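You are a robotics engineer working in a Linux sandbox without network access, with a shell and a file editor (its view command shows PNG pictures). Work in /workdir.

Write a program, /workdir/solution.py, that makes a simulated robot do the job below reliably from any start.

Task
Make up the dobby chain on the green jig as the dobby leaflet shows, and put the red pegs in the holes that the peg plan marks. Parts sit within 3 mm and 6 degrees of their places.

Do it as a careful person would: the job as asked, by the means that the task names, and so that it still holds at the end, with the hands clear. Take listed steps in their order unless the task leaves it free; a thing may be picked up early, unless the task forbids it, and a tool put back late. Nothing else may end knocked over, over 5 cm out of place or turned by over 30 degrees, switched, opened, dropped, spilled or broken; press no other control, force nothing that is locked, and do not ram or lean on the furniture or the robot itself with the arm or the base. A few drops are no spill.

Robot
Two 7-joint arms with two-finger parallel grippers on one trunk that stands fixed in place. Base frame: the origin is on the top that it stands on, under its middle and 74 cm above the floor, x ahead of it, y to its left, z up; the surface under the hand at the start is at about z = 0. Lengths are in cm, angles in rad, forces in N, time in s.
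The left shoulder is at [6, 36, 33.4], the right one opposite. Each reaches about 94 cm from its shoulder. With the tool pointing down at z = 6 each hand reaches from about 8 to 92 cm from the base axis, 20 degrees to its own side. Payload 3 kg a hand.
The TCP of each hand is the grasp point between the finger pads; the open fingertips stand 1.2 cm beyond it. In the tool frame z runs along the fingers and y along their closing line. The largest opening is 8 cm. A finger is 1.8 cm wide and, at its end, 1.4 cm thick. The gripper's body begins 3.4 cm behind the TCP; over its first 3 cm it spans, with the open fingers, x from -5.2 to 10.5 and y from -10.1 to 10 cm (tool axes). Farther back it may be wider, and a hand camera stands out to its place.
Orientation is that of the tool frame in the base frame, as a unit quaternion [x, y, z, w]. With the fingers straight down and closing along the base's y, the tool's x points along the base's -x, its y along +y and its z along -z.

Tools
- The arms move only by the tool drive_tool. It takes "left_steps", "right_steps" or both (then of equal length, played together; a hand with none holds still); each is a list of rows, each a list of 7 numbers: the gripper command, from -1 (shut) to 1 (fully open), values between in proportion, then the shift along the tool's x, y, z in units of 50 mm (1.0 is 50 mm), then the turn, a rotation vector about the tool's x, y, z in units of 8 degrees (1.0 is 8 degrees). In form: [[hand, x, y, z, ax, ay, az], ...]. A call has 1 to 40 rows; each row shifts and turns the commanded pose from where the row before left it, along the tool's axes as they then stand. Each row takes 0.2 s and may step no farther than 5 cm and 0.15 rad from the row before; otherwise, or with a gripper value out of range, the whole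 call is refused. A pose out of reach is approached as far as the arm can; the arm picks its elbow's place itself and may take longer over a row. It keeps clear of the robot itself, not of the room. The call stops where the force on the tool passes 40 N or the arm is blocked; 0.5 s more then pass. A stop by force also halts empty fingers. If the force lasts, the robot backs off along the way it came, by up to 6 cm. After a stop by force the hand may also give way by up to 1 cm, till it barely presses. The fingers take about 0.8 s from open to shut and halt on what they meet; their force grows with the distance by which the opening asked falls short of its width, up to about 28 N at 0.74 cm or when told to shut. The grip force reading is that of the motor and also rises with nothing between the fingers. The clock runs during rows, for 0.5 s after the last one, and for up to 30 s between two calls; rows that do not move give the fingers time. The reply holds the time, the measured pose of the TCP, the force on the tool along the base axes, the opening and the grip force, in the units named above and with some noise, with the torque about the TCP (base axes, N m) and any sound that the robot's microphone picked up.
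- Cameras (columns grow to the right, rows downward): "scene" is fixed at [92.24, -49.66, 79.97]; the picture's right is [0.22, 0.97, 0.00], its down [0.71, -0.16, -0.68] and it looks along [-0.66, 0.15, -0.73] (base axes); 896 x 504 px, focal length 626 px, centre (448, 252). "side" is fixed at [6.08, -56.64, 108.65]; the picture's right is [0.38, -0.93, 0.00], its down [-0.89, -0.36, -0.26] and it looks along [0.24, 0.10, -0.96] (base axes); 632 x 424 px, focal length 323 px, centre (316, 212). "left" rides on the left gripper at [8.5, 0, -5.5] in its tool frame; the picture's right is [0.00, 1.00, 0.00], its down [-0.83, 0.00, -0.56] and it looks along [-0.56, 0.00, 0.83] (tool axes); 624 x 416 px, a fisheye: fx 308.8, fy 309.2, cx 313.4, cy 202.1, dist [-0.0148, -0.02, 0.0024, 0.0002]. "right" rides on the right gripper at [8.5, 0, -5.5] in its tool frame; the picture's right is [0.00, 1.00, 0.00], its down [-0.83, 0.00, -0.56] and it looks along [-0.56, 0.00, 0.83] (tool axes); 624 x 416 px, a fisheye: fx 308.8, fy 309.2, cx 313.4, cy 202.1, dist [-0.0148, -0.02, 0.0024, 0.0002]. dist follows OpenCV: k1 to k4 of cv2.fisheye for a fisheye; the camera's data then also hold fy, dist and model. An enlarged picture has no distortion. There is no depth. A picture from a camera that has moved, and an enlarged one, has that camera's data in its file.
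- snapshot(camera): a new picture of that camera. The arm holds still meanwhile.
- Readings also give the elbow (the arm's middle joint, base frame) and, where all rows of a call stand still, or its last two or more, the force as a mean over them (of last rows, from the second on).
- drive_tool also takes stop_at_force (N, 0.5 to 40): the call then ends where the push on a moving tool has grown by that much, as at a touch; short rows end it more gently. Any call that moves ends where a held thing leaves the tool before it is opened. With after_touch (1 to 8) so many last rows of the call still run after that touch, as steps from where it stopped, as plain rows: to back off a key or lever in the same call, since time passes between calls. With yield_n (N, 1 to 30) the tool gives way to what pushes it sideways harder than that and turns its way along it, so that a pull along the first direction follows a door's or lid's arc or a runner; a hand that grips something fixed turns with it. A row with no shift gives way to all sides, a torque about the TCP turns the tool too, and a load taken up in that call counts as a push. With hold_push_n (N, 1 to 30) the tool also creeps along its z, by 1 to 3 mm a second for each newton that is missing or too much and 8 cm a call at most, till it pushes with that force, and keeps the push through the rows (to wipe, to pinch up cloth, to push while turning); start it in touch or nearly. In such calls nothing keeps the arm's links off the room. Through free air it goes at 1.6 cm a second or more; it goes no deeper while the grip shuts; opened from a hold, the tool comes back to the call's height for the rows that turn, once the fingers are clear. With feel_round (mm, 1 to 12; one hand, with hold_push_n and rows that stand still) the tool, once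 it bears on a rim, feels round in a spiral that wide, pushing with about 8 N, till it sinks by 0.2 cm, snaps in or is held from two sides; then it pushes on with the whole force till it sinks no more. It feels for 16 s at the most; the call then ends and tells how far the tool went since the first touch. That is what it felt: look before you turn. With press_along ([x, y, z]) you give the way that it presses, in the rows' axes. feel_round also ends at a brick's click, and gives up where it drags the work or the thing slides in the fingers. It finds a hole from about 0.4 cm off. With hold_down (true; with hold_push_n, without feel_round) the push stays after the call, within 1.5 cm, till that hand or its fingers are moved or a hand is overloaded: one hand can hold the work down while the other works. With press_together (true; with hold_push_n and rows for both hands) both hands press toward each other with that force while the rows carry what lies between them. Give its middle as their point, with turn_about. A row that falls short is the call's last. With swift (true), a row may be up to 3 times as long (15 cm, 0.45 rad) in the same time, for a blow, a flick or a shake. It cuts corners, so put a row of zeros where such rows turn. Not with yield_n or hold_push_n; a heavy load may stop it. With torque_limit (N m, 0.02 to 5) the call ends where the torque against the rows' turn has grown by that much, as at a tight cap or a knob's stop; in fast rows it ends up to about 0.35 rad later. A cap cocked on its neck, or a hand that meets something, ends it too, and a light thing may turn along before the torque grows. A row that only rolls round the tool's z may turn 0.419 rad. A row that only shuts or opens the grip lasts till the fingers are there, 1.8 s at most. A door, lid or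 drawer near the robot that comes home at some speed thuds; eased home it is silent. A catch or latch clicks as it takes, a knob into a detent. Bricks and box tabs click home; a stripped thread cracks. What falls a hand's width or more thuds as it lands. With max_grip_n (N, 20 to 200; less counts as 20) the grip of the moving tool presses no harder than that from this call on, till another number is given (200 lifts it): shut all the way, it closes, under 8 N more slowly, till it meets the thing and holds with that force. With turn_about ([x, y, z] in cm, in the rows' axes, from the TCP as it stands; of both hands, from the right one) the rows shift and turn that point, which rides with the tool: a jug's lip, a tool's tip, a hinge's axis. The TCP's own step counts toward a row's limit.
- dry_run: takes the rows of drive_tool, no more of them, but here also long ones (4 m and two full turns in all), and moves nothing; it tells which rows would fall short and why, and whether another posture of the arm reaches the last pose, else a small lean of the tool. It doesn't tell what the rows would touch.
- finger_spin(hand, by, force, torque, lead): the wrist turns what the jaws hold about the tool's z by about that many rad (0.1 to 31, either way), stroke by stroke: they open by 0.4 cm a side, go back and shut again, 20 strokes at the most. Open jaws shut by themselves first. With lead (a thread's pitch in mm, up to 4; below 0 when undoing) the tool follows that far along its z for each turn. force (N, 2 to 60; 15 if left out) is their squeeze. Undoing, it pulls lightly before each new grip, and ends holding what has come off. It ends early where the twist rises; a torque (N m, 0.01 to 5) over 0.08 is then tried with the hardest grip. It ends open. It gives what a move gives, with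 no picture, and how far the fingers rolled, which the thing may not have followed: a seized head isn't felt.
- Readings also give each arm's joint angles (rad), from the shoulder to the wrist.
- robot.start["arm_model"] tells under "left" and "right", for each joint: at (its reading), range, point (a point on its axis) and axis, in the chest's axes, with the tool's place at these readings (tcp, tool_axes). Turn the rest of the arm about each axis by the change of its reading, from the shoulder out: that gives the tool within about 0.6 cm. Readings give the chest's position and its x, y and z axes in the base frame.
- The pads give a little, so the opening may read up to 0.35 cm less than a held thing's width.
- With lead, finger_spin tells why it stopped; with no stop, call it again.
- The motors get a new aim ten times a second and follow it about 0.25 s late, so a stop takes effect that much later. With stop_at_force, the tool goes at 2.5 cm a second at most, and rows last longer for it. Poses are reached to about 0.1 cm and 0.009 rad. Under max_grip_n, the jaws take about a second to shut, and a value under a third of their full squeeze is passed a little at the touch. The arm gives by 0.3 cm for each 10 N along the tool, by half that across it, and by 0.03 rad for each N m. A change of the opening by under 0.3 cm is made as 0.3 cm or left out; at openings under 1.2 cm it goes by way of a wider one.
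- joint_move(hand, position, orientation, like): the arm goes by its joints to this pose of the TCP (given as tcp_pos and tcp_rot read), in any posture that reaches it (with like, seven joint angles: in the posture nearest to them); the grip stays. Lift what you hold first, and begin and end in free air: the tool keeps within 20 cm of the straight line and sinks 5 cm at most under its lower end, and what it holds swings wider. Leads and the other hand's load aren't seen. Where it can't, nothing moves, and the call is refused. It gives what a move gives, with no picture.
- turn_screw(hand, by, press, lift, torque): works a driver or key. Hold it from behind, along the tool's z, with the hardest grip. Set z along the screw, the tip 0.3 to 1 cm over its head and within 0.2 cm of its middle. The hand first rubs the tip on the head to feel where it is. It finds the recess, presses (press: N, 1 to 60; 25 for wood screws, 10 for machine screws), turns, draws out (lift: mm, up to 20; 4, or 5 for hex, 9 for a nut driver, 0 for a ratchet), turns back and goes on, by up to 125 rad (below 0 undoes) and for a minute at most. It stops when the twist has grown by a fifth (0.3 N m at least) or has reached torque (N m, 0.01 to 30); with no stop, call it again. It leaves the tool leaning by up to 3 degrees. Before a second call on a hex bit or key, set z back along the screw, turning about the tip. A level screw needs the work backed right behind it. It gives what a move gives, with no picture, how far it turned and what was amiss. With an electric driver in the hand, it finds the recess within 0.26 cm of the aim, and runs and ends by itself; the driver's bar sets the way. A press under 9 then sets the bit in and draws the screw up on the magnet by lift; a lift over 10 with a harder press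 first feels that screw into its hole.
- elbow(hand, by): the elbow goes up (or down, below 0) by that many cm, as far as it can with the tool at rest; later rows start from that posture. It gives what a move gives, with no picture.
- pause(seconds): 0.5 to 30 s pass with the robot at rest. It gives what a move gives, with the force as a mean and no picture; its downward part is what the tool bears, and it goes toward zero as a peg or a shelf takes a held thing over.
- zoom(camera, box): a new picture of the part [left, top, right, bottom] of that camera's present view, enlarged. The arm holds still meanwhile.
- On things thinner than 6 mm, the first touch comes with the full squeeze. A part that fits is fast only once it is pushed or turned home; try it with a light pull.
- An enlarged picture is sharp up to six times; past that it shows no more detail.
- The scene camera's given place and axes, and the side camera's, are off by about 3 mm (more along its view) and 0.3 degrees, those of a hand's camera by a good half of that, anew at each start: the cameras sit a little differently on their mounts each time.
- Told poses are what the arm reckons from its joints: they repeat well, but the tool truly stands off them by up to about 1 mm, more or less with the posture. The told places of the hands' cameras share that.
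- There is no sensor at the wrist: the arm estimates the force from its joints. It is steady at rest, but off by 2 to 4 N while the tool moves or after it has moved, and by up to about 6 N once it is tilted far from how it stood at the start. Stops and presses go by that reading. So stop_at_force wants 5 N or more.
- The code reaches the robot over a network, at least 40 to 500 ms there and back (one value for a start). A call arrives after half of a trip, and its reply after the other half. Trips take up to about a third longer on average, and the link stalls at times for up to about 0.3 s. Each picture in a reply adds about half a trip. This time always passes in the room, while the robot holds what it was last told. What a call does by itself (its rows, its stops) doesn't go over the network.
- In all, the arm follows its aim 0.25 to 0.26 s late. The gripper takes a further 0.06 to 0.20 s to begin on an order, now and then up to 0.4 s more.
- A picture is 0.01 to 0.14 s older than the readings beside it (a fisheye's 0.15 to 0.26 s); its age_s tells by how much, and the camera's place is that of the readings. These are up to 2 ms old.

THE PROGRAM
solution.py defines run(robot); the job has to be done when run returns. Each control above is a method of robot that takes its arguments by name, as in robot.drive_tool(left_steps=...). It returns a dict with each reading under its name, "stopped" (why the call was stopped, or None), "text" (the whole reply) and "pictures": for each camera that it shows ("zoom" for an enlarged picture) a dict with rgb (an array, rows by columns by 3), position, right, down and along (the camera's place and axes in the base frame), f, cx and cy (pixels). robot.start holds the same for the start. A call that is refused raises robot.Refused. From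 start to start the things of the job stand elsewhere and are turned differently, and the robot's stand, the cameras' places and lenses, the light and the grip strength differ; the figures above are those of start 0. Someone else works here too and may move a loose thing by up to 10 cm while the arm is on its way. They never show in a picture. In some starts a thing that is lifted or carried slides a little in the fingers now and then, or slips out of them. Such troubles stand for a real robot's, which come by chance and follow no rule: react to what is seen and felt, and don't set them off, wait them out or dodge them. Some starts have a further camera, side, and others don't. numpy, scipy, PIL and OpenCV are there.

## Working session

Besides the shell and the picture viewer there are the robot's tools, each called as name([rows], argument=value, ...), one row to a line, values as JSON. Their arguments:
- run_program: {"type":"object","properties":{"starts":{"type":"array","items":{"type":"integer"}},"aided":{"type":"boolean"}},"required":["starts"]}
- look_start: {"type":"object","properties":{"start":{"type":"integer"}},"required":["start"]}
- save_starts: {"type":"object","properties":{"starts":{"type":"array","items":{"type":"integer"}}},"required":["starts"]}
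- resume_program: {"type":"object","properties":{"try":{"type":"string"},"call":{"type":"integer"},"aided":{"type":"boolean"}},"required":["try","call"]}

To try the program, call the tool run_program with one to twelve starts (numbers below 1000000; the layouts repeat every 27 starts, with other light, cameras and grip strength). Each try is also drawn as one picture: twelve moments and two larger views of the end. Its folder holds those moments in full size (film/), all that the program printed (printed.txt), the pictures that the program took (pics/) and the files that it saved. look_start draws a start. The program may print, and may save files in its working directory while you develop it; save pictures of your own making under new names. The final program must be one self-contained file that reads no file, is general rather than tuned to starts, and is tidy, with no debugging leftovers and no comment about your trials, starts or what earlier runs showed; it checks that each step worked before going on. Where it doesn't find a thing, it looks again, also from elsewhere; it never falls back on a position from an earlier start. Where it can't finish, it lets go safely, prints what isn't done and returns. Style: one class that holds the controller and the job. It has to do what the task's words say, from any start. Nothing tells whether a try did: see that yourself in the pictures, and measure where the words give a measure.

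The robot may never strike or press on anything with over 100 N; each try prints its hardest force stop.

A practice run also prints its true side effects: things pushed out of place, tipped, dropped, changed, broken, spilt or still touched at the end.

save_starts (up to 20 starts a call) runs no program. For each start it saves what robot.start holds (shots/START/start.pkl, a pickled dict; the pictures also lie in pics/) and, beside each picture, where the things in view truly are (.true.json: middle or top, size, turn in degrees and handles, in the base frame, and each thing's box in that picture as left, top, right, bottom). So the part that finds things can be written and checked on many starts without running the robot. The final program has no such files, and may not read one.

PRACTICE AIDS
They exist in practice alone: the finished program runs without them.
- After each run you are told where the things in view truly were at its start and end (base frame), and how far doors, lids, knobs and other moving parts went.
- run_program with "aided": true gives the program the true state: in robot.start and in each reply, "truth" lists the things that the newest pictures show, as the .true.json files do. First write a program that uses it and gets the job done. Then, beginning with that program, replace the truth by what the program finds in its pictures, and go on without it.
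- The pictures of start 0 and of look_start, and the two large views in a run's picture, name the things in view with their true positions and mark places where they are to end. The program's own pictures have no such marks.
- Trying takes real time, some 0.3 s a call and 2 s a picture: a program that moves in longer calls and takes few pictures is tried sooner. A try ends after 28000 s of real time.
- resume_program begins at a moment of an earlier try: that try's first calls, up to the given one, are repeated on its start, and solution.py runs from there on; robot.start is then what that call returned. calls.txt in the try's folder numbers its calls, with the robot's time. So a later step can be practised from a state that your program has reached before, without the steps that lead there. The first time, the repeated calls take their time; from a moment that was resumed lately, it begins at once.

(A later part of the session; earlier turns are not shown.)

```bash
cd /workdir && cat src/65_seeing.py src/70_planning.py
```

```text
    # ------------------------------------------------------------ looking

    def raw_picture(self, hand, point=None, radius=None):
        """A picture from a hand at rest, enlarged to this radius round a point if one is given."""
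        self.call("pause", seconds=0.5)
        if point is None:
            self.lens[hand] = self.call("snapshot", camera=hand)["pictures"][hand]
            return make_view(self.lens[hand])
        lens, camera = make_view(self.lens[hand]), self.tool(hand) @ CAMERA_MOUNT
        lens.origin, lens.axes = camera[:3, 3], camera[:3, :3].T
        size = np.array(lens.rgb.shape[1::-1])
        half = np.clip(lens.focal[0] * radius / np.linalg.norm(point - lens.origin), 52, 170)
        centre = np.clip(project(lens, point), half + 1, size - half - 1)
        corners = np.r_[centre - half, centre + half].round().astype(int).tolist()
        return make_view(self.call("zoom", camera=hand, box=corners)["pictures"]["zoom"])

    def develop(self, hand, view, tool):
        view.origin = view.origin - tool[:3, :3] @ self.camera_error[hand]
        view.smooth = cv2.GaussianBlur(view.rgb.astype(np.float32), (0, 0), 0.7)
        view.maps = colour_maps(view.rgb, self.cast[hand])
        view.blocks = hand_blocks(tool, self.width(hand))
        view.balls = np.vstack([whole_arm(OTHER[hand], self.posture(OTHER[hand])),
                                whole_arm(hand, self.posture(hand))[:24]])
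        return view

    def picture(self, hand, point=None, radius=None):
        view = self.raw_picture(hand, point, radius)
        return self.develop(hand, view, self.tool(hand))

    def face(self, point, distance, leans=(0, 15, 30), sides=range(0, 360, 45), hands=None):
        """Point the camera of whichever hand gets there easily at a spot; returns that hand."""
        point = np.array(point, float)
        tools = camera_poses(point, distance, leans, sides)
        for some, hand in product((tools[:5], tools[5:]), hands or (self.active, OTHER[self.active])):
            for tool in some:
                for posture in self.free_postures(hand, tool, COARSE_HAND)[:1]:
                    arms = np.vstack([whole_arm(OTHER[hand], PARKED), whole_arm(hand, posture)[:len(ARM_BALLS)]])
                    blind = hidden((tool @ CAMERA_MOUNT)[:3, 3], point[None], FIXTURES[1:], arms)[0]
                    if awkwardness(posture)[0] < 2.5 and not blind and self.reach(hand, posture):
                        self.open_wide(hand)
                        return hand
        return None

    def views_of(self, *aims):
        """Pictures for aims of a point, a distance, an enlargement's radius and perhaps leans and sides."""
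        views = []
        for point, distance, radius, *bearing in aims:
            hand = self.face(point, distance, *bearing)
            if hand:
                views.append(self.picture(hand, np.array(point) if radius else None, radius))
        return views

    def calibrate(self, hand):
        """Learn a camera's colour cast from the table and its place from the finger pads."""
        shots = []
        for x, y in ((26, 0), (26, -12), (30, -24)):
            if self.face(carry(MIRROR[hand], [(x, y, 0)])[0], 36, hands=[hand]):
                shots.append((self.raw_picture(hand), self.tool(hand)))
        if not shots:
            raise RuntimeError(f"the {hand} camera can't be brought over the table")
        self.cast[hand] = np.median([table_hue(view.rgb) for view, _ in shots], 0)
        for view, tool in shots:
            self.develop(hand, view, tool)
            view.origin, view.axes = carry(inverse(tool), [view.origin])[0], view.axes @ tool[:3, :3]
            view.blocks = view.balls = ()
        pads = fit([view for view, _ in shots], np.eye(4), PADS, (0.3, 0.3, 0.3, 0, 0, 0), (0.6, 0.25, 0.12))
        if pads.quality > 0.35:
            self.camera_error[hand] = pads.pose[:3, 3] - PAD_OFFSET[hand] * X

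    def locate_jig(self):
        for y in (-22, 10, -45):
            rough = find_jig(self.views_of(((30, y, 0), 60, None)))
            if rough is not None:
                top = rough[:3, 3] + (0, 0, 1.8)
                views = self.views_of((top, 30, None), (top, 30, 15))
                found = fit(views, rough, MODELS["jig"], (1, 1, 0, 0, 0, 3), (1.5, 0.5, 0.2))
                if found.quality > 0.27:
                    return found.pose
        raise RuntimeError("the green jig was not found")

    def read_plan(self, plan):
        middle = carry(plan, PLAN_MARKS).mean(0)
        front = yaw_of(plan) + 180
        for distance, side in ((34, 0), (40, 15), (30, -15)):
            for view in self.views_of((middle, distance, 14, (50, 40, 30), (front + side, front - 20, front + 20))):
                found = fit([view], plan, MODELS["plan"], (0.5, 0.5, 0, 0, 0, 2), (1.0, 0.4))
                marks = read_marks(view, found.pose)
                if marks is not None:
                    return marks
        raise RuntimeError("the peg plan could not be read")

    def obstacles(self, but=()):
        """Boxes for the table and everything on it but some parts."""
        parts = [b for part in self.parts if not any(part is other for other in but)
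                 for b in moved(part.pose, BODIES[part.kind])]
        return FIXTURES + self.tall + self.low + parts

    def supports(self):
        lags = [b for part in self.parts if part.kind == "lag" for b in moved(part.pose, [box(np.eye(4), LAG_HALF)])
                if abs(part.pose[2, 2]) > 0.9]
        return [b for b in self.low if b.half[:2].min() > 1.05] + lags

    def blind_spot_views(self, views, xs, ys):
        """Further pictures, of what these views leave unseen within some limits."""
        grid = chart(views, xs, ys, 1.0, FIXTURES[1:] + self.tall)
        blind = (sum(grid.weights) < 0.5) & (box_distance(grid.points + (0, 0, 2), FIXTURES[1:] + self.tall) > 1)
        more = []
        for _ in range(10):
            if not blind.any():
                break
            spot = grid.points.reshape(-1, 3)[np.argmax(blind * ndimage.uniform_filter(1.0 * blind, 7))]
            blind &= np.linalg.norm(grid.points - spot, axis=-1) > 5
            for view in self.views_of((spot + (0, 0, 1), 32, None, (0, 15, 30, 42))):
                blind &= chart([view], xs, ys, 1.0, FIXTURES[1:] + self.tall).weights[0] < 0.3
                more.append(view)
        return more

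    def survey(self, margin):
        """Look over the table, so much beyond the usual, and list the parts on it and in the chain."""
        x, y = self.jig[:2, 3]
        spots = carry(self.jig, np.c_[SURVEY_SPOTS, np.zeros(len(SURVEY_SPOTS))])
        spots[:, :2] += self.random.uniform(-3, 3, 2)
        views = self.views_of(*[(spot, 34, None) for spot in spots])
        cards = find_cards(views, self.jig)
        if len(cards) == len(CARD_SIZES):
            self.tall = [b for name, pose in cards.items() for b in moved(pose, BODIES[name])] + neighbours(y)
        xs, ys = (max(x - 31 - margin, REAR_EDGE), x + 19 + margin), (y - 53 - margin, y + 46 + margin)
        views += self.blind_spot_views(views, xs, ys)
        self.low = moved(self.jig, BODIES["jig"])
        self.low += [b for pose in find_racks(views, self.jig) for b in moved(pose, BODIES["rack"])]
        if not self.places:
            if "plan" not in cards:
                raise RuntimeError("the peg plan was not found")
            self.places = chain_places(self.jig, self.read_plan(cards["plan"]))
        spares = self.take_stock(views, (REAR_EDGE, xs[1] + 10), np.add(ys, (-4, 6)))
        for part in [part for part in self.parts if not part.certain]:
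            self.inspect(part)
        for part in spares:
            if sum(other.certain for other in self.loose(part.kind)) < len(self.open_places(part.kind)):
                self.parts.append(part)
                self.inspect(part)

    def take_stock(self, views, xs, ys):
        """List the parts that these views show within some limits; returns the next best guesses."""
        known, self.parts, spares = [part for part in self.parts if part.certain], [], []
        for kind in KINDS:
            places = [place for place in self.places if place.kind == kind]
            boxes, supports = self.obstacles()[1:], self.supports()
            grid = chart(views, xs, ys, 0.3 if kind == "lag" else 0.2, boxes, supports)
            label = moved(self.jig, [block((-11.4, -8.6), (-10.5, 10.5), (-1, 3))] if kind == "link" else [])
            poses = [place.pose for place in places] + resting_poses(grid, kind, len(places) + 10, label)
            reaches = (1.5, 0.7, 0.3) if kind == "lag" else (0.7, 0.3)
            matches = [match(facing(views, pose, boxes), kind, pose, (0.5, 0.5, 0.15, 0, 0, 8), reaches, boxes)
                       for pose in poses]
            for found in matches:
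                found.part = next((part for part in known if part.kind == kind and unmoved(part, found.pose)), None)
                found.quality *= 1.5 if found.part else 1
            for rank, found in enumerate(distinct(kind, matches, len(places) + 2, 0.22, self.tall)):
                plain = (kind != "link" and found.quality > 0.45 and found.pose[2, 2] > 0.9
                         and lowest(kind, found.pose) < 0.3)
                part = found.part or Record(kind=kind, pose=settled(kind, found.pose, supports), place=None, certain=plain)
                (self.parts if rank < len(places) else spares).append(part)
        return spares

    def inspect(self, part, stray=2.0):
        """Look closely, from three sides, at how a part lies; forget it if it isn't there within stray."""
        kind, (x, y, z) = part.kind, part.pose[:3, 3]
        distance, radius = (30, 11 + stray) if kind == "lag" else (22, 2 + stray)
        views = self.views_of(*[((x, y, z), distance, radius, *bearing) for bearing in (
            ((0, 15, 30),), ((32, 20), (90, 45, 135)), ((32, 20), (-90, -45, -135)))])
        boxes = self.obstacles(but=[part])[1:]
        span = radius + 1
        supports = [b for b in self.supports() if not np.allclose(b.pose, part.pose)]
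        grid = chart(views, (x - span, x + span), (y - span, y + span), 0.2, boxes, supports)
        poses = [part.pose] + [pose for pose in resting_poses(grid, kind, 2) if np.hypot(*pose[:2, 3] - (x, y)) < stray]
        level = [match(views, kind, pose, (0.5, 0.5, 0.1, 0, 0, 12), (1.0, 0.6, 0.4), boxes) for pose in poses]
        level.sort(key=lambda found: -found.quality)
        poses = [found.pose for found in level] + [found.pose @ lean for found in level[:2] for lean in LEANS[kind]]
        askew = [match(views, kind, pose, (0.5, 0.5, 0.5, 15, 15, 12), (1.0, 0.6, 0.4), boxes) for pose in poses]
        for found in level + askew:
            sunk = box_distance(carry(found.pose, np.vstack([part.corners for part in MODELS[kind]])), boxes).min() < -0.5
            if sunk and not any(sits_in(place, found.pose) for place in self.open_places(kind)):
                found.quality *= 0.75
        for found in askew:
            propped = clearance(found.pose, PART_BALLS[kind], boxes) < 0.3 and lowest(kind, found.pose) > -0.3
            found.quality *= 0.85 * propped
        best = distinct(kind, level + askew, 1, 0.3, self.tall)
        if not best:
            self.forget(part)
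            return
        part.pose, part.certain = settled(kind, best[0].pose, supports), best[0].quality > 0.4
        part.place = next((place for place in self.open_places(kind) if sits_in(place, part.pose)), None)

    def forget(self, part):
        self.parts = [other for other in self.parts if other is not part]

    def open_places(self, kind):
        return [place for place in self.places
                if place.kind == kind and not any(part.place is place for part in self.parts)]

    # ------------------------------------------------------------ choosing how to move a part

    def stance(self, hand, kind, option, boxes):
        """A tool option with the way in to it and a posture to start from, or None."""
        tool, bulk = option.tool, laden(kind, option.grasp)
        if not len(postures_for(hand, tool)):
            return None
        over = shift(z=3.8) @ tool
        rise = max(HOVER_HEIGHT - (carry(over, bulk[:, :3])[:, 2] - bulk[:, 3]).min(), 2.5)
        drawn = between(tool, shift(*option.draw) @ tool, 4 if option.draw.any() else 1)
        balls = hand_balls(option.opening)
        slants = [np.zeros(2), unit((self.jig - tool)[:2, 3]), 1.3 * unit(from_column(tool[:3, 3]))]
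        for slant in slants + ([-unit(tool[:2, 2])] if tool[2, 2] > -0.97 else []):
            hover = shift(*rise * slant, rise) @ over
            path = np.concatenate([between(hover, over, 3), between(over, tool, 3)[1:2], drawn[1:]])
            if clearance(path, balls, boxes).min() < 0:
                continue
            starts = self.free_postures(hand, hover, bulk)
            starts = postures = np.vstack([starts[:3], starts[3::len(starts) // 6 + 1]])
            for pose in (*path[1:3], *drawn):
                postures = follow(hand, postures, pose)
                reached = np.isfinite(postures[:, 0])
                if reached.any():
                    reached[reached] = self.room(hand, postures[reached], PALM_BALLS, close=True,
                                                 opening=min(option.opening + 1, 8)) > 0
                starts, postures = starts[reached], postures[reached]
            if len(starts):
                strain = np.maximum(awkwardness(starts), awkwardness(postures))
                return Record(**vars(option), hand=hand, over=over, hover=hover, posture=starts[strain.argmin()],
                              strain=0.5 * strain.min())
        return None

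    def cheapest(self, hands, kind, options, boxes, onward=None):
        """The best stance among the options; onward prices what follows it, None meaning no way."""
        def guess(hand, option):
            shunned = sum(failed == hand and np.abs(tool - option.tool)[:3, :3].max() < 0.3
                          and np.abs(tool - option.tool).max() < 1.5 for failed, tool in self.setbacks)
            return (option.cost + option.grasp.penalty + reach_cost(hand, option.tool)
                    + 0.3 * (hand != self.active) + 3 * shunned)

        found, barred = [], set()
        ranked = sorted(((guess(*pair), *pair) for pair in product(hands, options)), key=lambda entry: entry[0])
        for price, hand, option in ranked[:500]:
            if len(found) >= 5 or any(price > best.price - 1.0 for best in found):
                break
            stance = (hand, id(option.grasp)) not in barred and self.stance(hand, kind, option, boxes)
            if stance:
                rest = onward(hand, option.grasp) if onward else Record(price=0.0)
                if rest is None:
                    barred.add((hand, id(option.grasp)))
                else:
                    stance.price = price + stance.strain + rest.price
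                    found.append(stance)
        return min(found, key=lambda best: best.price, default=None)

    def way_on(self, hand, kind, grasp, way):
        """The plan for going on in one of the WAYS with a part held like this, or None."""
        key = hand, id(grasp), way
            planner = {"seat": self.plan_seat, "pass": self.plan_pass, "rest": self.plan_rest}[way]
            self.known[key] = planner(hand, kind, grasp)

    def plan_seat(self, hand, kind, grasp):
        places = self.open_places(kind)
        boxes = self.obstacles(but=self.loose(kind))
        options = placings(kind, grasp, np.array([place.pose for place in places]), boxes)
        for option in options:
            option.place = places[option.number]
        return self.cheapest([hand], kind, options, boxes)

    def plan_rest(self, hand, kind, grasp, hanging=False):
        """How to lay a part on a clear spot of the table.

        It goes down in one of its ways to rest, or else just as it hangs from the upright hand.
        """
        boxes = self.obstacles()
        rests = [rest for _, _, rests in RESTS[kind] for rest in rests if lowest(kind, rest) > -0.1]
        if hanging:
            pose = DOWN @ inverse(grasp.pose)
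            rests = [shift(z=max(-lowest(kind, pose), FINGER_TIP + 0.2)) @ pose]
        poses, costs = clear_poses(kind, rests, self.jig, boxes[1:])
        options = placings(kind, grasp, poses, boxes)
        for option in options:
            option.cost += costs[option.number]
        return self.cheapest([hand], kind, options, boxes)

    def plan_rake(self, hand, grasp, part, strokes):
        boxes = self.obstacles(but=[part] + self.loose("lag"))
        options = placings("lag", grasp, np.array([stroke.pose for stroke in strokes]), boxes)
        for option in options:
            option.draw, option.cost = strokes[option.number].draw, option.cost + strokes[option.number].cost
        return self.cheapest([hand], "lag", options, boxes)

    def plan_pass(self, giver, kind, held):
        for grasp in GRASPS[kind]:
            tools = second_grasps(kind, held, grasp) if grasp.pose[2, 2] < -0.5 else ()
            rest = len(tools) and self.way_on(OTHER[giver], kind, grasp, "seat")
            for taken in tools if rest else ():
                meeting = self.meeting(giver, kind, held, taken)
                if meeting:
                    meeting.grasp = Record(pose=taken, width=grasp.width)
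                    meeting.price = grasp.penalty + rest.price
                    return meeting
        return None

    def meeting(self, giver, kind, held, taken):
        """Postures of both arms from which a part can pass from one to the other, or None."""
        taker, bulk = OTHER[giver], laden(kind, held)
        spots = [(36, np.clip(self.jig[1, 3] + side, -14, 20), z) for side, z in ((24, 24), (-24, 24), (24, 34))]
        for pose in meeting_poses(giver, held.pose, taken, spots):
            giving, taking = pose @ held.pose, pose @ taken
            for offer in self.free_postures(giver, giving, bulk)[:1]:
                arm = whole_arm(giver, offer, bulk)
                for wait in self.free_postures(taker, taking @ shift(z=-STAND_OFF), COARSE_HAND, arm)[:1]:
                    take, leave = follow(taker, wait, taking), follow(giver, offer, giving @ shift(z=-STAND_OFF))
                    strain = awkwardness(np.vstack([offer, wait, take, leave]))
                    if np.all(strain < 4) and min(
                            self.room(taker, take, COARSE_HAND, arm[:len(ARM_BALLS)], close=True),
                            self.room(giver, offer, COARSE_HAND, whole_arm(taker, take)[:len(ARM_BALLS)], close=True),
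                            self.room(giver, leave, COARSE_HAND, whole_arm(taker, take), close=True)) > 0:
                        return Record(offer=offer, wait=wait)
        return None

    def plan_pick(self, part, way, boxes, onward=None):
        """How to take a part so as to go on in one of the WAYS, or with whatever onward prices."""
        grasps = [grasp for grasp in GRASPS[part.kind] if way != "seat" or grasp.pose[2, 2] < -0.5]
        best = None
        for most in (np.zeros(5), WRIGGLES[way]):
            if best is None or best.gap < 0.4:
                options = [option for grasp in grasps for option in takings(part.kind, grasp, part.pose, boxes, most)]
                best = self.cheapest(HANDS, part.kind, options, boxes,
                                     onward or (lambda hand, grasp: self.way_on(hand, part.kind, grasp, way)))
        return best

    def chain_to_come(self, kinds):
        return [b for kind in kinds for place in self.open_places(kind) for b in moved(place.pose, BODIES[kind])]

    def loose(self, *kinds):
        return [part for part in self.parts if part.kind in kinds and not part.place]

    def on_jig(self, part):
        return part.pose[2, 3] > 2 and box_distance(part.pose[None, :3, 3], moved(self.jig, BODIES["jig"][:1]))[0] < 4

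    def stranded(self, part):
        """Whether a loose part is in the way of the growing chain, or is or would be put out of reach."""
        earlier, middle = KINDS[:KINDS.index(part.kind)], part.pose[None, :3, 3]
        if (box_distance(middle, moved(self.jig, BODIES["jig"][:1]))[0] > 11
                and leeway(middle * (1, 1, 0) + 0.4 * Z, FIXTURES + self.low)[0] > 3):
            return False
        if self.on_jig(part) and self.chain_to_come(earlier):
            return True
        self.known = {}
        soon = self.obstacles(but=[part] + self.loose(*earlier)) + self.chain_to_come(earlier)
        late = self.obstacles(but=self.loose(*KINDS)) + self.chain_to_come([*earlier, part.kind])
        return not (self.plan_pick(part, "seat", soon) or self.plan_pick(part, "rest", late))

    def lightest_stack(self, part, within):
        """The seated lag so near to a part that is the least work to take out, after all that sits in it."""
        stacks = [[other for kind in ("peg", "link") for other in self.parts if other.kind == kind and other.place
                   and any(slot is lag.place.pose for slot, _ in other.place.holes)] + [lag]
                  for lag in self.parts if lag.kind == "lag" and lag.place
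                  and box_distance(part.pose[None, :3, 3], moved(lag.pose, BODIES["lag"]))[0] < within]
        return min(stacks, key=len, default=[])

    def failures(self, part):
        return sum(np.linalg.norm((tool - part.pose)[:2, 3]) < 2.5 for _, tool in self.setbacks)

    def next_pick(self, kind):
        """The loose part to take next and how, or None.

        What lies on the jig or has to be reached over it goes first, then parts that need a slanted or
        endwise grasp while there is still room round their places; hemmed-in parts and hand-overs wait.
        """
        def turn_of(plan):
            part, stance = plan
            urgent = clearance(stance.tool, PALM_BALLS, self.chain_to_come([kind])) < 0.5
            return (stance.cost - 0.7 * stance.grasp.penalty + 0.3 * (stance.hand != self.active)
                    - 10 * self.on_jig(part) - 6 * urgent + 3 * self.failures(part) + 8 * (not part.certain))

        self.known = {}
        for way in WAYS:
            plans = [(part, self.plan_pick(part, way, self.obstacles(but=[part]))) for part in self.loose(kind)]
            plans = [plan for plan in plans if plan[1]]
            if plans:
                return min(plans, key=turn_of)
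        return None
```

```bash
cd /workdir && cat src/80_job.py
```

```text
    # ------------------------------------------------------------ handling a part

    def holds(self, hand):
        return self.load[hand] is not None and self.width(hand) > 0.5

    def must(self, hand, goal, step=2.5, **guard):
        if not self.line(hand, goal, step, **guard):
            raise RuntimeError(f"the {hand} hand was stopped on its way")

    def back_off(self, hand):
        """Leave the work along the way that the hand came."""
        while self.way_out[hand]:
            self.line(hand, self.way_out[hand].pop(0), 1.5)

    def grip(self, hand, kind, pose, width):
        """Shut the fingers on a part that is believed to be at this pose."""
        self.set_fingers(hand, 0.0)
        if not -0.25 < self.width(hand) - width < 0.35:
            found = self.width(hand)
            self.set_fingers(hand, min(max(found, width) + 0.6, 8.0))
            raise RuntimeError(f"the {hand} hand closed on {found:.1f} cm instead of a {kind}")
        self.load[hand] = Record(kind=kind, pose=inverse(pose) @ self.tool(hand), width=width, penalty=0.0)

    def release(self, hand, slack):
        self.set_fingers(hand, min(self.width(hand) + slack, 8.0))
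        self.load[hand] = None

    def held(self, hand):
        return self.tool(hand) @ inverse(self.load[hand].pose)

    def gauge(self, hand, view=None):
        """Check that the part is still held, and measure in a picture how it sits in the fingers."""
        load = self.load[hand]
        if view is None:
            view = self.picture(hand, *(() if load.kind == "lag" else (self.held(hand)[:3, 3], 3.5)))
        if not self.holds(hand):
            raise RuntimeError(f"a {load.kind} slipped out of the {hand} hand")
        found = held_part(view, self.tool(hand), load)
        if found is not None:
            load.pose = inverse(found) @ self.tool(hand)

    def pick(self, part, stance):
        hand, kind = stance.hand, part.kind
        self.travel(hand, stance.posture)
        self.open_wide(hand)
        view = self.picture(hand, *(() if kind == "lag" else (part.pose[:3, 3], 5)))
        found = match([view], kind, part.pose, (0.4, 0.4, 0, 0, 0, 5), (0.8, 0.3, 0.15), self.obstacles(but=[part])[1:])
        if found.quality < (0.17 if kind == "link" else 0.3):
            raise RuntimeError(f"a {kind} is no longer where it was seen")
        moved_by = found.pose @ inverse(part.pose)
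        tool, over = moved_by @ stance.tool, moved_by @ stance.over
        self.set_fingers(hand, stance.opening + stance.gap)
        self.way_out[hand] = [over, stance.hover]
        self.must(hand, over)
        self.must(hand, tool, 0.4, stop_at_force=8)
        self.grip(hand, kind, tool @ stance.skew @ inverse(tool) @ found.pose, stance.grasp.width)
        self.forget(part)
        self.back_off(hand)
        self.gauge(hand)

    def push(self, part, stance):
        """Draw a part along with a fingertip or the held lag, pressing lightly where that has come down on it."""
        hand = stance.hand
        self.travel(hand, stance.posture)
        if self.load[hand]:
            self.gauge(hand)
        else:
            self.open_wide(hand)
        self.way_out[hand] = [stance.over, stance.hover]
        self.must(hand, stance.over, 1.5, stop_at_force=10)
        self.line(hand, stance.tool, 0.2, stop_at_force=6)
        start = shift(z=-0.12 * bool(self.reading["stopped"])) @ self.tool(hand)
        self.line(hand, start)
        self.line(hand, shift(*stance.draw) @ start, 0.4, stop_at_force=12)
        self.way_out[hand][0] = shift(z=3.8) @ self.tool(hand)
        self.back_off(hand)
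        part.pose, part.certain = shift(*0.6 * stance.draw) @ part.pose, False
        if self.load[hand]:
            self.rest(hand)
        self.inspect(part, 2 + 0.55 * np.linalg.norm(stance.draw))

    def hand_over(self, giver, meeting):
        taker, load = OTHER[giver], self.load[giver]
        self.travel(giver, meeting.offer)
        planned = self.held(giver)
        self.gauge(giver)
        way, spin = difference(planned, self.held(giver))
        if np.linalg.norm(way) > 0.5 or np.linalg.norm(spin) > 0.2:
            return giver
        self.set_fingers(taker, meeting.grasp.width + 1.2)
        self.travel(taker, meeting.wait, alone=False)
        tool = self.held(giver) @ meeting.grasp.pose
        self.way_out[taker] = [tool @ shift(z=-STAND_OFF)]
        self.must(taker, tool @ shift(z=-3))
        self.must(taker, tool, 0.4, stop_at_force=8)
        self.grip(taker, load.kind, self.held(giver), meeting.grasp.width)
        self.way_out[taker], self.way_out[giver] = [], [self.tool(giver) @ shift(z=-STAND_OFF)]
        self.release(giver, 1.0)
        self.back_off(giver)
        self.travel(giver, PARKED, alone=False)
        self.gauge(taker)
        return taker

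    def sight(self, hand, place, target):
        """Where the held part has to end, from one picture of it and of its place.

        The target stands as it is where the picture shows too little of the holes.
        """
        kind = place.kind
        view = self.picture(hand, *(() if kind == "lag" else ((self.held(hand) + target)[:3, 3] / 2, 5.5)))
        self.gauge(hand, view)
        boxes = [b for part in self.parts if part.kind != "lag" for b in moved(part.pose, BODIES[part.kind])]
        boxes += moved(self.held(hand), BODIES[kind])
        planned, seen = [], []
        for slot, spot in place.holes:
            lag = fit([view], slot, LAG_TOP, (0.2, 0.2, 0.1, 0, 0, 0.4), (0.5, 0.2, 0.08), boxes)
            if lag.count > 40 and lag.quality < 0.2:
                raise RuntimeError("a lag is not to be seen in its slot")
            if lag.count > 20 and lag.quality > 0.35:
                planned.append(carry(slot, [spot])[0])
                seen.append(carry(lag.pose, [spot])[0])
        if seen:
            yaw = np.arcsin(np.cross(unit(planned[-1] - planned[0]), unit(seen[-1] - seen[0]))[2])
            target = shift(*np.mean(seen, 0) - np.mean(planned, 0)) @ place.pose @ turn("z", np.degrees(yaw))
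        return aligned(kind, target, self.held(hand))

    def insert(self, hand, stance):
        place, load = stance.place, self.load[hand]
        kind, depth = place.kind, SEAT_DEPTH[place.kind]
        self.travel(hand, stance.posture)
        target = self.sight(hand, place, place.pose)
        way, spin = difference(stance.tool, target @ load.pose)
        if np.linalg.norm(way) > 0.8 or np.linalg.norm(spin) > 0.2:
            return False
        self.way_out[hand] = [shift(z=3.8) @ target @ load.pose, stance.hover]
        self.must(hand, self.way_out[hand][0])
        for _ in range(3):
            self.must(hand, shift(z=depth + 0.6) @ target @ load.pose, 0.5, stop_at_force=10)
            target = self.sight(hand, place, target)
            self.line(hand, shift(z=depth + 0.2) @ target @ load.pose, 0.2, stop_at_force=8)
            self.line(hand, shift(z=-0.3) @ target @ load.pose, 0.2, stop_at_force=8)
            if self.held(hand)[2, 3] - target[2, 3] > 0.4 * depth:
                self.call("drive_tool", **{f"{hand}_steps": [[-1, 0, 0, 0, 0, 0, 0]] * 4}, hold_push_n=8, feel_round=4,
                          press_along=(-self.tool(hand)[2, :3]).tolist())
            if self.held(hand)[2, 3] - target[2, 3] < 0.4 * depth:
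                break
        else:
            raise RuntimeError(f"a {kind} would not go into its place")
        self.way_out[hand][0] = shift(z=3.8) @ self.tool(hand)
        self.release(hand, 0.4 if kind == "lag" else 0.55)
        self.back_off(hand)
        self.set_fingers(hand, 8.0)
        view = self.picture(hand, *(() if kind == "lag" else (target[:3, 3], 4)))
        found = match([view], kind, target, (0.15, 0.15, 0.15, 0, 0, 1), (0.6, 0.25, 0.12), self.obstacles()[1:])
        sure = found.quality > 0.32 and sits_in(place, found.pose)
        part = Record(kind=kind, pose=place.pose, place=place if sure else None, certain=sure)
        self.parts.append(part)
        if not sure:
            self.inspect(part, 3.0)
        if not part.place:
            raise RuntimeError(f"a {kind} does not sit in its place")
        return True

    def rest(self, hand):
        """Lay the held part on a clear spot of the table and look how it has come to lie."""
        load = self.load[hand]
        stance = self.plan_rest(hand, load.kind, load) or self.plan_rest(hand, load.kind, load, hanging=True)
        if not stance:
            raise RuntimeError(f"no spot was found to lay a {load.kind} on")
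        self.travel(hand, stance.posture)
        self.way_out[hand] = [stance.over, stance.hover]
        self.must(hand, stance.over, 1.0, stop_at_force=10)
        self.line(hand, shift(z=-0.15) @ stance.tool, 0.25, stop_at_force=6)
        part = Record(kind=load.kind, pose=settled(load.kind, self.held(hand), self.supports()), place=None, certain=False)
        self.release(hand, 1.0)
        self.back_off(hand)
        self.parts.append(part)
        self.inspect(part, 3.0)

    def deliver(self, hand):
        """Seat the held part, by way of the other hand where its grasp won't do, or rest it for a new grasp."""
        for _ in range(5):
            load, self.known = self.load[hand], {}
            seat = self.way_on(hand, load.kind, load, "seat")
            meeting = None if seat else self.way_on(hand, load.kind, load, "pass")
            if meeting:
                hand = self.hand_over(hand, meeting)
            elif not seat:
                break
            elif self.insert(hand, seat):
                return
        self.rest(hand)

    # ------------------------------------------------------------ the job

    def clear_hands(self):
        """Come away from the work and put down whatever the hands hold."""
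        for hand in HANDS:
            if self.load[hand] and not self.holds(hand):
                self.release(hand, 1.2)
            self.back_off(hand)
        for hand in HANDS:
            if self.load[hand]:
                self.rest(hand)

    def let_go(self, hand):
        """The last resort: lower a held part as far as the hand and arm stay clear, and open."""
        start, posture = self.tool(hand), self.posture(hand)
        for tool in between(start, shift(z=-lowest(self.load[hand].kind, self.held(hand))) @ start, 30):
            posture = follow(hand, posture, tool)
            if not (clearance(tool, hand_balls(self.width(hand) + 1), self.obstacles()) > 0
                    and np.isfinite(posture).all() and self.room(hand, posture, PALM_BALLS, close=True) > 0):
                break
            self.way_out[hand] = [tool, start]
        if self.way_out[hand]:
            self.line(hand, self.way_out[hand].pop(0), 0.3, stop_at_force=6)
        self.release(hand, 1.0)

    def prepare(self):
        for hand in HANDS:
            tool = self.tool(hand)
            if tool[0, 3] > 30 and tool[2, 3] < 38 and not self.cast:
                self.line(hand, shift(-4, 0, 42 - tool[2, 3]) @ tool, 4)
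        for hand in reversed(HANDS):
            if hand not in self.cast:
                self.calibrate(hand)
        self.jig = self.locate_jig()

    def move(self, part, stance, finish):
        """Pick a part and finish with it; a grasp that comes to grief is shunned from then on."""
        self.setbacks.append((stance.hand, stance.tool))
        part.certain = False
        self.pick(part, stance)
        finish(stance.hand)
        self.setbacks.pop()

    def set_aside(self, part):
        """Move a part to a clear spot of the table; tells whether it could be taken hold of."""
        self.known = {}
        stance = self.plan_pick(part, "rest", self.obstacles(but=[part]))
        if stance:
            self.move(part, stance, self.rest)
        return stance is not None

    def nudge(self, part, on_top):
        """Draw a part out with a fingertip; tells whether there was a way to."""
        if on_top and part.kind == "link" and part.pose[2, 2] < -0.5:
            return False
        boxes = self.obstacles(but=[part])
        stance = self.cheapest(HANDS, part.kind, nudge_options(part.kind, part.pose, boxes, on_top), boxes)
        if stance:
            self.setbacks.append((stance.hand, stance.tool))
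            self.push(part, stance)
        return stance is not None

    def take_out(self, part, within):
        """Take a lag near a part out of the chain again; tells whether that was done."""
        stack = self.lightest_stack(part, within)
        return bool(stack) and all(self.set_aside(other) for other in stack)

    def rake(self, part):
        """Sweep a part out with the end of a lag, or first free a lag for that; tells whether either was done."""
        def onward(hand, grasp):
            return self.plan_rake(hand, grasp, part, strokes)

        def sweep_out(hand):
            stance = onward(hand, self.load[hand])
            if not stance:
                raise RuntimeError("the lag is held in a way that won't do for raking")
            self.push(part, stance)

        small = [other for other in self.loose("link", "peg") if other is not part]
        strokes = rake_strokes(part.kind, part.pose, self.obstacles(but=self.loose(*KINDS)),
                               [b for other in small for b in moved(other.pose, BODIES[other.kind])])
        if part.kind == "lag" or not strokes or not any(onward(*pair) for pair in product(HANDS, RAKE_GRASPS)):
            return False
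        for lag in self.loose("lag"):
            stance = self.plan_pick(lag, "rest", self.obstacles(but=[lag]), onward)
            if stance:
                self.move(lag, stance, sweep_out)
                return True
        return not self.loose("lag") and self.take_out(part, np.inf)

    def loosen(self, part):
        """Take one step toward making a part easier to reach; tells whether there was one."""
        done = self.nudge(part, False) or self.rake(part) or self.nudge(part, True) or self.take_out(part, 2)
        if not any(other is part for other in self.parts):
            raise RuntimeError(f"a {part.kind} got out of sight")
        return done

    def dislodge(self, part, needed=lambda part: True):
        """Set a part aside, loosening it first for as long as that is needed; tells whether that worked."""
        for _ in range(7):
            if not needed(part) or self.set_aside(part):
                return True
            if not self.loosen(part):
                break
        return False

    def make_chain(self):
        """Fill the open places in the leaflet's order: lags, links, pegs."""
        for part in self.loose(*KINDS):
            if part.certain and self.failures(part) % 3 == 2:
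                self.setbacks.append((None, part.pose))
                self.loosen(part)
            if part.certain:
                self.dislodge(part, self.stranded)
        for _ in range(2 * sum(self.missing().values()) + 2):
            if not self.missing():
                break
            kind = next(iter(self.missing()))
            if not self.loose(kind):
                raise RuntimeError(f"no loose {kind} is to be seen")
            plan = self.next_pick(kind)
            if plan:
                self.move(*plan, self.deliver)
            elif not any(self.dislodge(part) for part in self.loose(kind)):
                raise RuntimeError(f"no way was found to take hold of a {kind}")

    def missing(self):
        return {kind: len(self.open_places(kind)) for kind in KINDS if self.open_places(kind)}

    def work(self):
        """Survey and build in turns, till a survey finds the chain complete or nothing helps."""
        fewest, patience = np.inf, 0
        while patience < 8:
            patience += 1
            try:
                self.clear_hands()
                if self.jig is None:
                    self.prepare()
                self.survey(8 if self.places and len(self.parts) < len(self.places) else 0)
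                if not self.missing():
                    break
                if sum(self.missing().values()) < fewest:
                    fewest, patience = sum(self.missing().values()), 0
                self.make_chain()
            except (RuntimeError, self.robot.Refused) as trouble:
                print(f"Setback: {trouble}.")
        for last in (False, True):
            try:
                for hand in HANDS:
                    if last and self.load[hand]:
                        self.let_go(hand)
                self.clear_hands()
                for hand in (self.active, OTHER[self.active]):
                    self.travel(hand, PARKED, alone=False)
                break
            except (RuntimeError, self.robot.Refused) as trouble:
                print(f"Setback while parking: {trouble}.")
        if not self.places:
            print("Not done: the chain was not begun.")
        elif self.missing():
            print("Not done, still to be placed:", ", ".join(f"{n} {kind}(s)" for kind, n in self.missing().items()))
        else:
            print("The chain is made up and pegged.")


def run(robot):
    DobbyChain(robot).work()
```

run_program(starts=[93,89,54,40,45,50], aided=true)

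```text
start 93: the program ran to its end; ended at 2045 s after 1036 calls; force stops 0; side effects: none; picture: runs/033_start93/film.png
truly, at the start (base frame, cm): dobby lag middle [32.3, 20.9, 0.9], turned -3.0 degrees; dobby lag middle [33.5, 26.6, 0.9], turned 2.0 degrees; dobby lag middle [34.0, 32.2, 0.9], turned 5.0 degrees; dobby lag middle [35.2, 39.5, 0.9], turned -3.0 degrees; brass link middle [5.0, -23.0, 1.1], turned -73.0 degrees; brass link middle [49.9, -33.9, 1.1], turned 8.0 degrees; brass link middle [16.8, -29.3, 1.1], turned -90.0 degrees; brass link middle [32.6, -42.0, 1.1], turned 163.0 degrees; brass link middle [8.2, -11.1, 1.1], turned 163.0 degrees; brass link middle [10.5, -23.9, 1.1], turned -139.0 degrees; dobby peg middle [48.6, -23.6, 1.8], turned 135.0 degrees; dobby peg middle [36.8, -10.9, 0.6], turned 89.0 degrees; dobby peg middle [18.2, -12.8, 1.8], turned -158.0 degrees; dobby peg middle [26.8, -12.5, 0.6], turned -2.0 degrees; dobby peg middle [44.3, -5.0, 1.8], turned 44.0 degrees; dobby peg middle [45.0, -1.4, 1.8], turned 109.0 degrees
truly, at the end (base frame, cm): dobby lag middle [29.9, 35.9, 0.9], turned 180.0 degrees; dobby lag middle [33.4, 26.6, 0.9], turned 2.0 degrees; dobby lag middle [8.7, -16.8, 0.9], turned 46.0 degrees; dobby lag middle [45.7, 30.9, 2.2], turned -141.0 degrees; brass link middle [9.6, -26.6, 1.1], turned 101.0 degrees; brass link middle [49.9, -33.9, 1.1], turned 8.0 degrees; brass link middle [16.8, -29.3, 1.1], turned -90.0 degrees; brass link middle [32.6, -42.0, 1.1], turned 163.0 degrees; brass link middle [8.2, -11.1, 1.1], turned 163.0 degrees; brass link middle [18.7, -22.7, 1.1], turned -19.0 degrees; dobby peg middle [48.6, -23.6, 1.8], turned 135.0 degrees;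 dobby peg middle [36.8, -10.9, 0.6], turned 89.0 degrees; dobby peg middle [20.5, -13.9, 0.6], turned -114.0 degrees; dobby peg middle [26.8, -12.5, 0.6], turned -2.0 degrees; dobby peg middle [44.3, -5.0, 1.8], turned 44.0 degrees; dobby peg middle [45.0, -1.4, 1.8], turned 109.0 degrees
Setback: the left hand was stopped on its way.
Setback: the left arm was stopped on its way.
Setback: the left hand was stopped on its way.
Setback: the left hand was stopped on its way.
Setback: the left hand was stopped on its way.
Setback: the left arm was stopped on its way.
Setback: the left hand was stopped on its way.
Setback: the left hand was stopped on its way.
Setback: the left hand was stopped on its way.
Not done, still to be placed: 4 lag(s), 6 link(s), 10 peg(s)
calls 1036 time 2044.5 cpu 547 stops [(311, 'stopped (left hand): the held thing left the tool;'), (676, 'stopped (left hand): the held thing left the tool;')] feel_round:0 refused:5 no route:0 ] hand_over:0 ] push done:2 ] survey done:8

start 89: the program ran to its end; ended at 1600 s after 853 calls; force stops 0; side effects: none; picture: runs/033_start89/film.png
truly, at the start (base frame, cm): dobby lag middle [35.8, 25.1, 0.9], turned 1.0 degrees; dobby lag middle [35.3, 32.1, 0.9], turned 1.0 degrees; dobby lag middle [36.2, 36.9, 0.9], turned -1.0 degrees; dobby lag middle [36.9, 45.7, 0.9], turned 5.0 degrees; brass link middle [40.1, -36.7, 1.1], turned -55.0 degrees; brass link middle [16.7, 6.0, 1.1], turned -168.0 degrees; brass link middle [43.0, -21.6, 1.1], turned 85.0 degrees; brass link middle [13.0, -10.4, 1.1], turned 24.0 degrees; brass link middle [12.0, -23.4, 1.1], turned -166.0 degrees; brass link middle [33.5, -37.3, 1.1], turned 98.0 degrees; dobby peg middle [18.8, 14.8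, 0.6], turned -92.0 degrees; dobby peg middle [17.0, -18.4, 1.8], turned 57.0 degrees; dobby peg middle [45.0, -1.1, 0.6], turned 83.0 degrees; dobby peg middle [46.1, 7.2, 1.8], turned 137.0 degrees; dobby peg middle [50.0, 1.7, 1.8], turned 5.0 degrees; dobby peg middle [14.9, -28.5, 1.8], turned -140.0 degrees
truly, at the end (base frame, cm): dobby lag middle [35.7, 7.0, 2.7], turned -90.0 degrees; dobby lag middle [40.1, 7.0, 2.7], turned 90.0 degrees; dobby lag middle [31.3, 7.0, 2.7], turned -90.0 degrees; dobby lag middle [26.9, 7.1, 2.7], turned -90.0 degrees; brass link middle [37.9, 16.6, 3.4], turned -90.0 degrees; brass link middle [33.5, -2.6, 3.4], turned 90.0 degrees; brass link middle [29.1, -2.6, 3.4], turned 91.0 degrees; brass link middle [29.1, 16.6, 3.4], turned -90.0 degrees; brass link middle [37.9, -2.6, 3.4], turned -90.0 degrees; brass link middle [33.4, 16.6, 3.4], turned 90.0 degrees; dobby peg middle [26.9, 14.0, 4.0], turned 142.0 degrees; dobby peg middle [40.1, 14.0, 4.0], turned 103.0 degrees; dobby peg middle [26.8, 11.3, 4.0], turned 26.0 degrees; dobby peg middle [31.2, 8.4, 4.0], turned 123.0 degrees; dobby peg middle [26.8, 2.9, 4.0], turned -40.0 degrees; dobby peg middle [35.7, 0.1, 4.0], turned 120.0 degrees
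Setback: the left hand was stopped on its way.
The chain is made up and pegged.
calls 853 time 1599.5 cpu 265 stops [] feel_round:5 refused:1 no route:0 ] hand_over:1 ] push done:0 ] survey done:3

start 54: the program ran to its end; ended at 1803 s after 929 calls; force stops 0; side effects: none; picture: runs/033_start54/film.png
truly, at the start (base frame, cm): dobby lag middle [30.5, -15.0, 0.9], turned 3.0 degrees; dobby lag middle [29.1, -8.2, 0.9], turned 3.0 degrees; dobby lag middle [37.7, -3.0, 0.9], turned 0.0 degrees; dobby lag middle [19.4, 4.1, 0.9], turned 10.0 degrees; brass link middle [19.9, -67.0, 1.1], turned -160.0 degrees; brass link middle [20.1, -42.8, 1.1], turned -33.0 degrees; brass link middle [46.6, -66.7, 1.1], turned 80.0 degrees; brass link middle [17.7, -51.8, 1.1], turned 53.0 degrees; brass link middle [14.9, -64.7, 1.1], turned -19.0 degrees; brass link middle [28.3, -77.2, 1.1], turned 118.0 degrees; dobby peg middle [26.5, -48.4, 1.8], turned -122.0 degrees; dobby peg middle [18.4, -32.4, 0.6], turned 94.0 degrees; dobby peg middle [43.8, -45.4, 1.8], turned 15.0 degrees; dobby peg middle [48.0, -42.0, 1.8], turned 132.0 degrees; dobby peg middle [48.1, -76.0, 1.8], turned -118.0 degrees; dobby peg middle [26.9, -82.0, 1.8], turned 27.0 degrees
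truly, at the end (base frame, cm): dobby lag middle [35.7, -33.0, 2.7], turned -90.0 degrees; dobby lag middle [31.3, -33.0, 2.7], turned -90.0 degrees; dobby lag middle [40.1, -33.0, 2.7], turned -90.0 degrees; dobby lag middle [26.9, -33.1, 2.7], turned 90.0 degrees; brass link middle [29.1, -42.6, 3.4], turned -88.0 degrees; brass link middle [33.4, -23.4, 3.4], turned 89.0 degrees; brass link middle [29.1, -23.4, 3.4], turned 91.0 degrees; brass link middle [37.8, -42.6, 3.4], turned 90.0 degrees; brass link middle [33.4, -42.6, 3.4], turned 90.0 degrees; brass link middle [37.8, -23.4, 3.4], turned 90.0 degrees; dobby peg middle [40.0, -26.0, 4.0], turned -77.0 degrees; dobby peg middle [26.9, -37.3, 4.0], turned 122.0 degrees; dobby peg middle [40.0, -34.4, 4.0], turned 31.0 degrees; dobby peg middle [31.3, -31.5, 4.0], turned 72.0 degrees; dobby peg middle [35.7, -31.6, 4.0], turned -88.0 degrees; dobby peg middle [35.6, -34.5, 4.0], turned 162.0 degrees
Setback: the left hand closed on 0.0 cm instead of a peg.
The chain is made up and pegged.
calls 929 time 1802.6 cpu 250 stops [] feel_round:1 refused:8 no route:0 ] hand_over:0 ] push done:0 ] survey done:3

start 40: the program ran to its end; ended at 2891 s after 1615 calls; force stops 0; side effects: none; picture: runs/033_start40/film.png
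truly, at the start (base frame, cm): dobby lag middle [20.6, 25.0, 0.9], turned 17.0 degrees; dobby lag middle [46.6, 10.0, 0.9], turned -102.0 degrees; dobby lag middle [28.1, 36.3, 0.9], turned -11.0 degrees; dobby lag middle [31.1, 45.9, 0.9], turned 4.0 degrees; brass link middle [15.0, -26.1, 1.1], turned -139.0 degrees; brass link middle [35.9, -21.2, 1.1], turned -70.0 degrees; brass link middle [11.4, -19.5, 1.1], turned 114.0 degrees; brass link middle [48.9, -6.7, 1.1], turned -40.0 degrees; brass link middle [9.2, -14.0, 1.1], turned -91.0 degrees; brass link middle [46.7, -21.3, 1.1], turned 72.0 degrees; dobby peg middle [24.2, -34.5, 1.8], turned -142.0 degrees; dobby peg middle [15.3, -10.9, 1.8], turned -55.0 degrees; dobby peg middle [32.9, -33.7, 1.8], turned 117.0 degrees; dobby peg middle [16.5, 2.2, 1.8], turned -34.0 degrees; dobby peg middle [25.9, -6.3, 1.8], turned -6.0 degrees; dobby peg middle [20.0, 16.5, 1.8], turned -6.0 degrees
truly, at the end (base frame, cm): dobby lag middle [31.3, 7.0, 2.7], turned 90.0 degrees; dobby lag middle [40.1, 7.0, 2.7], turned -90.0 degrees; dobby lag middle [26.9, 7.0, 2.7], turned -90.0 degrees; dobby lag middle [35.7, 7.0, 2.7], turned -90.0 degrees; brass link middle [33.5, 16.5, 3.4], turned 89.0 degrees; brass link middle [29.1, 16.5, 3.4], turned -90.0 degrees; brass link middle [33.5, -2.6, 3.4], turned -91.0 degrees; brass link middle [37.9, -2.7, 3.4], turned -90.0 degrees; brass link middle [37.8, 16.5, 3.4], turned 90.0 degrees; brass link middle [29.0, -2.6, 3.4], turned -90.0 degrees; dobby peg middle [40.1, 5.6, 4.0], turned -70.0 degrees; dobby peg middle [26.8, 2.8, 4.0], turned -38.0 degrees; dobby peg middle [35.7, 5.6, 4.0], turned 147.0 degrees; dobby peg middle [31.3, 8.4, 4.0], turned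 25.0 degrees; dobby peg middle [35.7, 0.0, 4.0], turned -157.0 degrees; dobby peg middle [26.8, 13.9, 4.0], turned -21.0 degrees
Setback: a link does not sit in its place.
Setback: a link does not sit in its place.
Setback: a peg is no longer where it was seen.
Setback: the left hand closed on 1.7 cm instead of a peg.
The chain is made up and pegged.
calls 1615 time 2890.7 cpu 697 stops [] feel_round:4 refused:1 no route:0 ] hand_over:5 ] push done:0 ] survey done:8

start 45: the program ran to its end; ended at 1486 s after 785 calls; force stops 1, the hardest at 40 N; side effects: none; picture: runs/033_start45/film.png
truly, at the start (base frame, cm): dobby lag middle [20.4, -6.0, 0.9], turned 175.0 degrees; dobby lag middle [34.7, 0.0, 0.9], turned 5.0 degrees; dobby lag middle [16.1, 6.2, 0.9], turned -2.0 degrees; dobby lag middle [42.5, 9.4, 0.9], turned 6.0 degrees; brass link middle [47.4, -54.7, 1.1], turned -132.0 degrees; brass link middle [45.5, -29.6, 1.1], turned -107.0 degrees; brass link middle [50.3, -66.8, 1.1], turned 95.0 degrees; brass link middle [20.8, -30.9, 1.1], turned 171.0 degrees; brass link middle [34.0, -68.5, 1.1], turned 14.0 degrees; brass link middle [4.1, -50.8, 1.1], turned 154.0 degrees; dobby peg middle [37.2, -36.4, 1.8], turned -34.0 degrees; dobby peg middle [17.3, -32.0, 0.6], turned 113.0 degrees; dobby peg middle [49.3, -35.2, 1.8], turned -119.0 degrees; dobby peg middle [21.1, -24.9, 1.8], turned 27.0 degrees; dobby peg middle [46.5, -21.1, 0.6], turned -94.0 degrees; dobby peg middle [24.6, -67.1, 1.8], turned -111.0 degrees
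truly, at the end (base frame, cm): dobby lag middle [13.4, -12.3, 0.9], turned -90.0 degrees; dobby lag middle [33.5, -1.0, 0.9], turned 0.0 degrees; dobby lag middle [16.1, 6.2, 0.9], turned -2.0 degrees; dobby lag middle [33.5, 12.8, 0.9], turned 0.0 degrees; brass link middle [47.4, -54.7, 1.1], turned -132.0 degrees; brass link middle [45.5, -29.6, 1.1], turned -107.0 degrees; brass link middle [50.3, -66.8, 1.1], turned 95.0 degrees; brass link middle [20.8, -30.9, 1.1], turned 171.0 degrees; brass link middle [34.0, -68.5, 1.1], turned 14.0 degrees; brass link middle [4.1, -50.8, 1.1], turned 154.0 degrees; dobby peg middle [37.2, -36.4, 1.8], turned -34.0 degrees; dobby peg middle [17.3, -32.0, 0.6], turned 113.0 degrees; dobby peg middle [49.3, -35.2, 1.8], turned -119.0 degrees; dobby peg middle [21.1, -24.9, 1.8], turned 27.0 degrees; dobby peg middle [46.5, -21.1, 0.6], turned -94.0 degrees; dobby peg middle [24.6, -67.1, 1.8], turned -111.0 degrees
Setback: the left hand was stopped on its way.
Setback: the left hand was stopped on its way.
Setback: the left hand was stopped on its way.
Setback: the lag is held in a way that won't do for raking.
Setback: the left hand was stopped on its way.
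Setback: the left hand was stopped on its way.
Setback: the lag is held in a way that won't do for raking.
Setback: the left hand was stopped on its way.
Setback: the left hand was stopped on its way.
Not done, still to be placed: 4 lag(s), 6 link(s), 10 peg(s)
calls 785 time 1485.9 cpu 523 stops [(167, 'stopped in row 3 (left hand): the force on the too')] feel_round:0 refused:0 no route:0 ] hand_over:0 ] push done:1 ] survey done:9

start 50: the program ran to its end; ended at 1399 s after 888 calls; force stops 0; side effects: none; picture: runs/033_start50/film.png
truly, at the start (base frame, cm): dobby lag middle [38.7, 20.6, 0.9], turned 6.0 degrees; dobby lag middle [33.4, 26.5, 0.9], turned 2.0 degrees; dobby lag middle [37.7, 32.6, 0.9], turned -4.0 degrees; dobby lag middle [32.8, 40.4, 0.9], turned 5.0 degrees; brass link middle [15.0, 0.9, 1.1], turned -162.0 degrees; brass link middle [14.5, -10.4, 1.1], turned -92.0 degrees; brass link middle [15.3, -25.5, 1.1], turned 161.0 degrees; brass link middle [33.0, -44.1, 1.1], turned -5.0 degrees; brass link middle [47.0, -30.3, 1.1], turned 112.0 degrees; brass link middle [47.8, -7.8, 1.1], turned 159.0 degrees; dobby peg middle [47.4, -13.5, 1.8], turned -70.0 degrees; dobby peg middle [43.3, -10.8, 1.8], turned 85.0 degrees; dobby peg middle [16.6, -7.0, 1.8], turned -13.0 degrees; dobby peg middle [37.6, -42.7, 1.8], turned -160.0 degrees; dobby peg middle [39.6, 16.8, 0.6], turned 178.0 degrees; dobby peg middle [45.1, -0.9, 1.8], turned 133.0 degrees
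truly, at the end (base frame, cm): dobby lag middle [26.9, 2.0, 2.7], turned 90.0 degrees; dobby lag middle [35.7, 2.0, 2.7], turned 90.0 degrees; dobby lag middle [31.3, 2.1, 2.7], turned 90.0 degrees; dobby lag middle [40.1, 2.0, 2.7], turned -90.0 degrees; brass link middle [29.0, -7.5, 3.4], turned -91.0 degrees; brass link middle [37.9, 11.7, 3.4], turned -89.0 degrees; brass link middle [33.4, -7.6, 3.4], turned -90.0 degrees; brass link middle [33.4, 11.6, 3.4], turned 89.0 degrees; brass link middle [29.1, 11.6, 3.4], turned 90.0 degrees; brass link middle [37.9, -7.5, 3.4], turned 91.0 degrees; dobby peg middle [35.7, 3.4, 4.0], turned -70.0 degrees; dobby peg middle [26.9, -2.1, 4.0], turned 55.0 degrees; dobby peg middle [31.2, 3.5, 4.0], turned 2.0 degrees; dobby peg middle [35.6, -5.0, 4.0], turned -113.0 degrees; dobby peg middle [40.0, 9.1, 4.0], turned 62.0 degrees; dobby peg middle [31.2, 6.3, 4.0], turned 133.0 degrees
Setback: a peg slipped out of the right hand.
The chain is made up and pegged.
calls 888 time 1398.6 cpu 264 stops [(728, 'stopped in row 1 (right hand): the held thing left')] feel_round:5 refused:1 no route:0 ] hand_over:2 ] push done:0 ] survey done:3
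```

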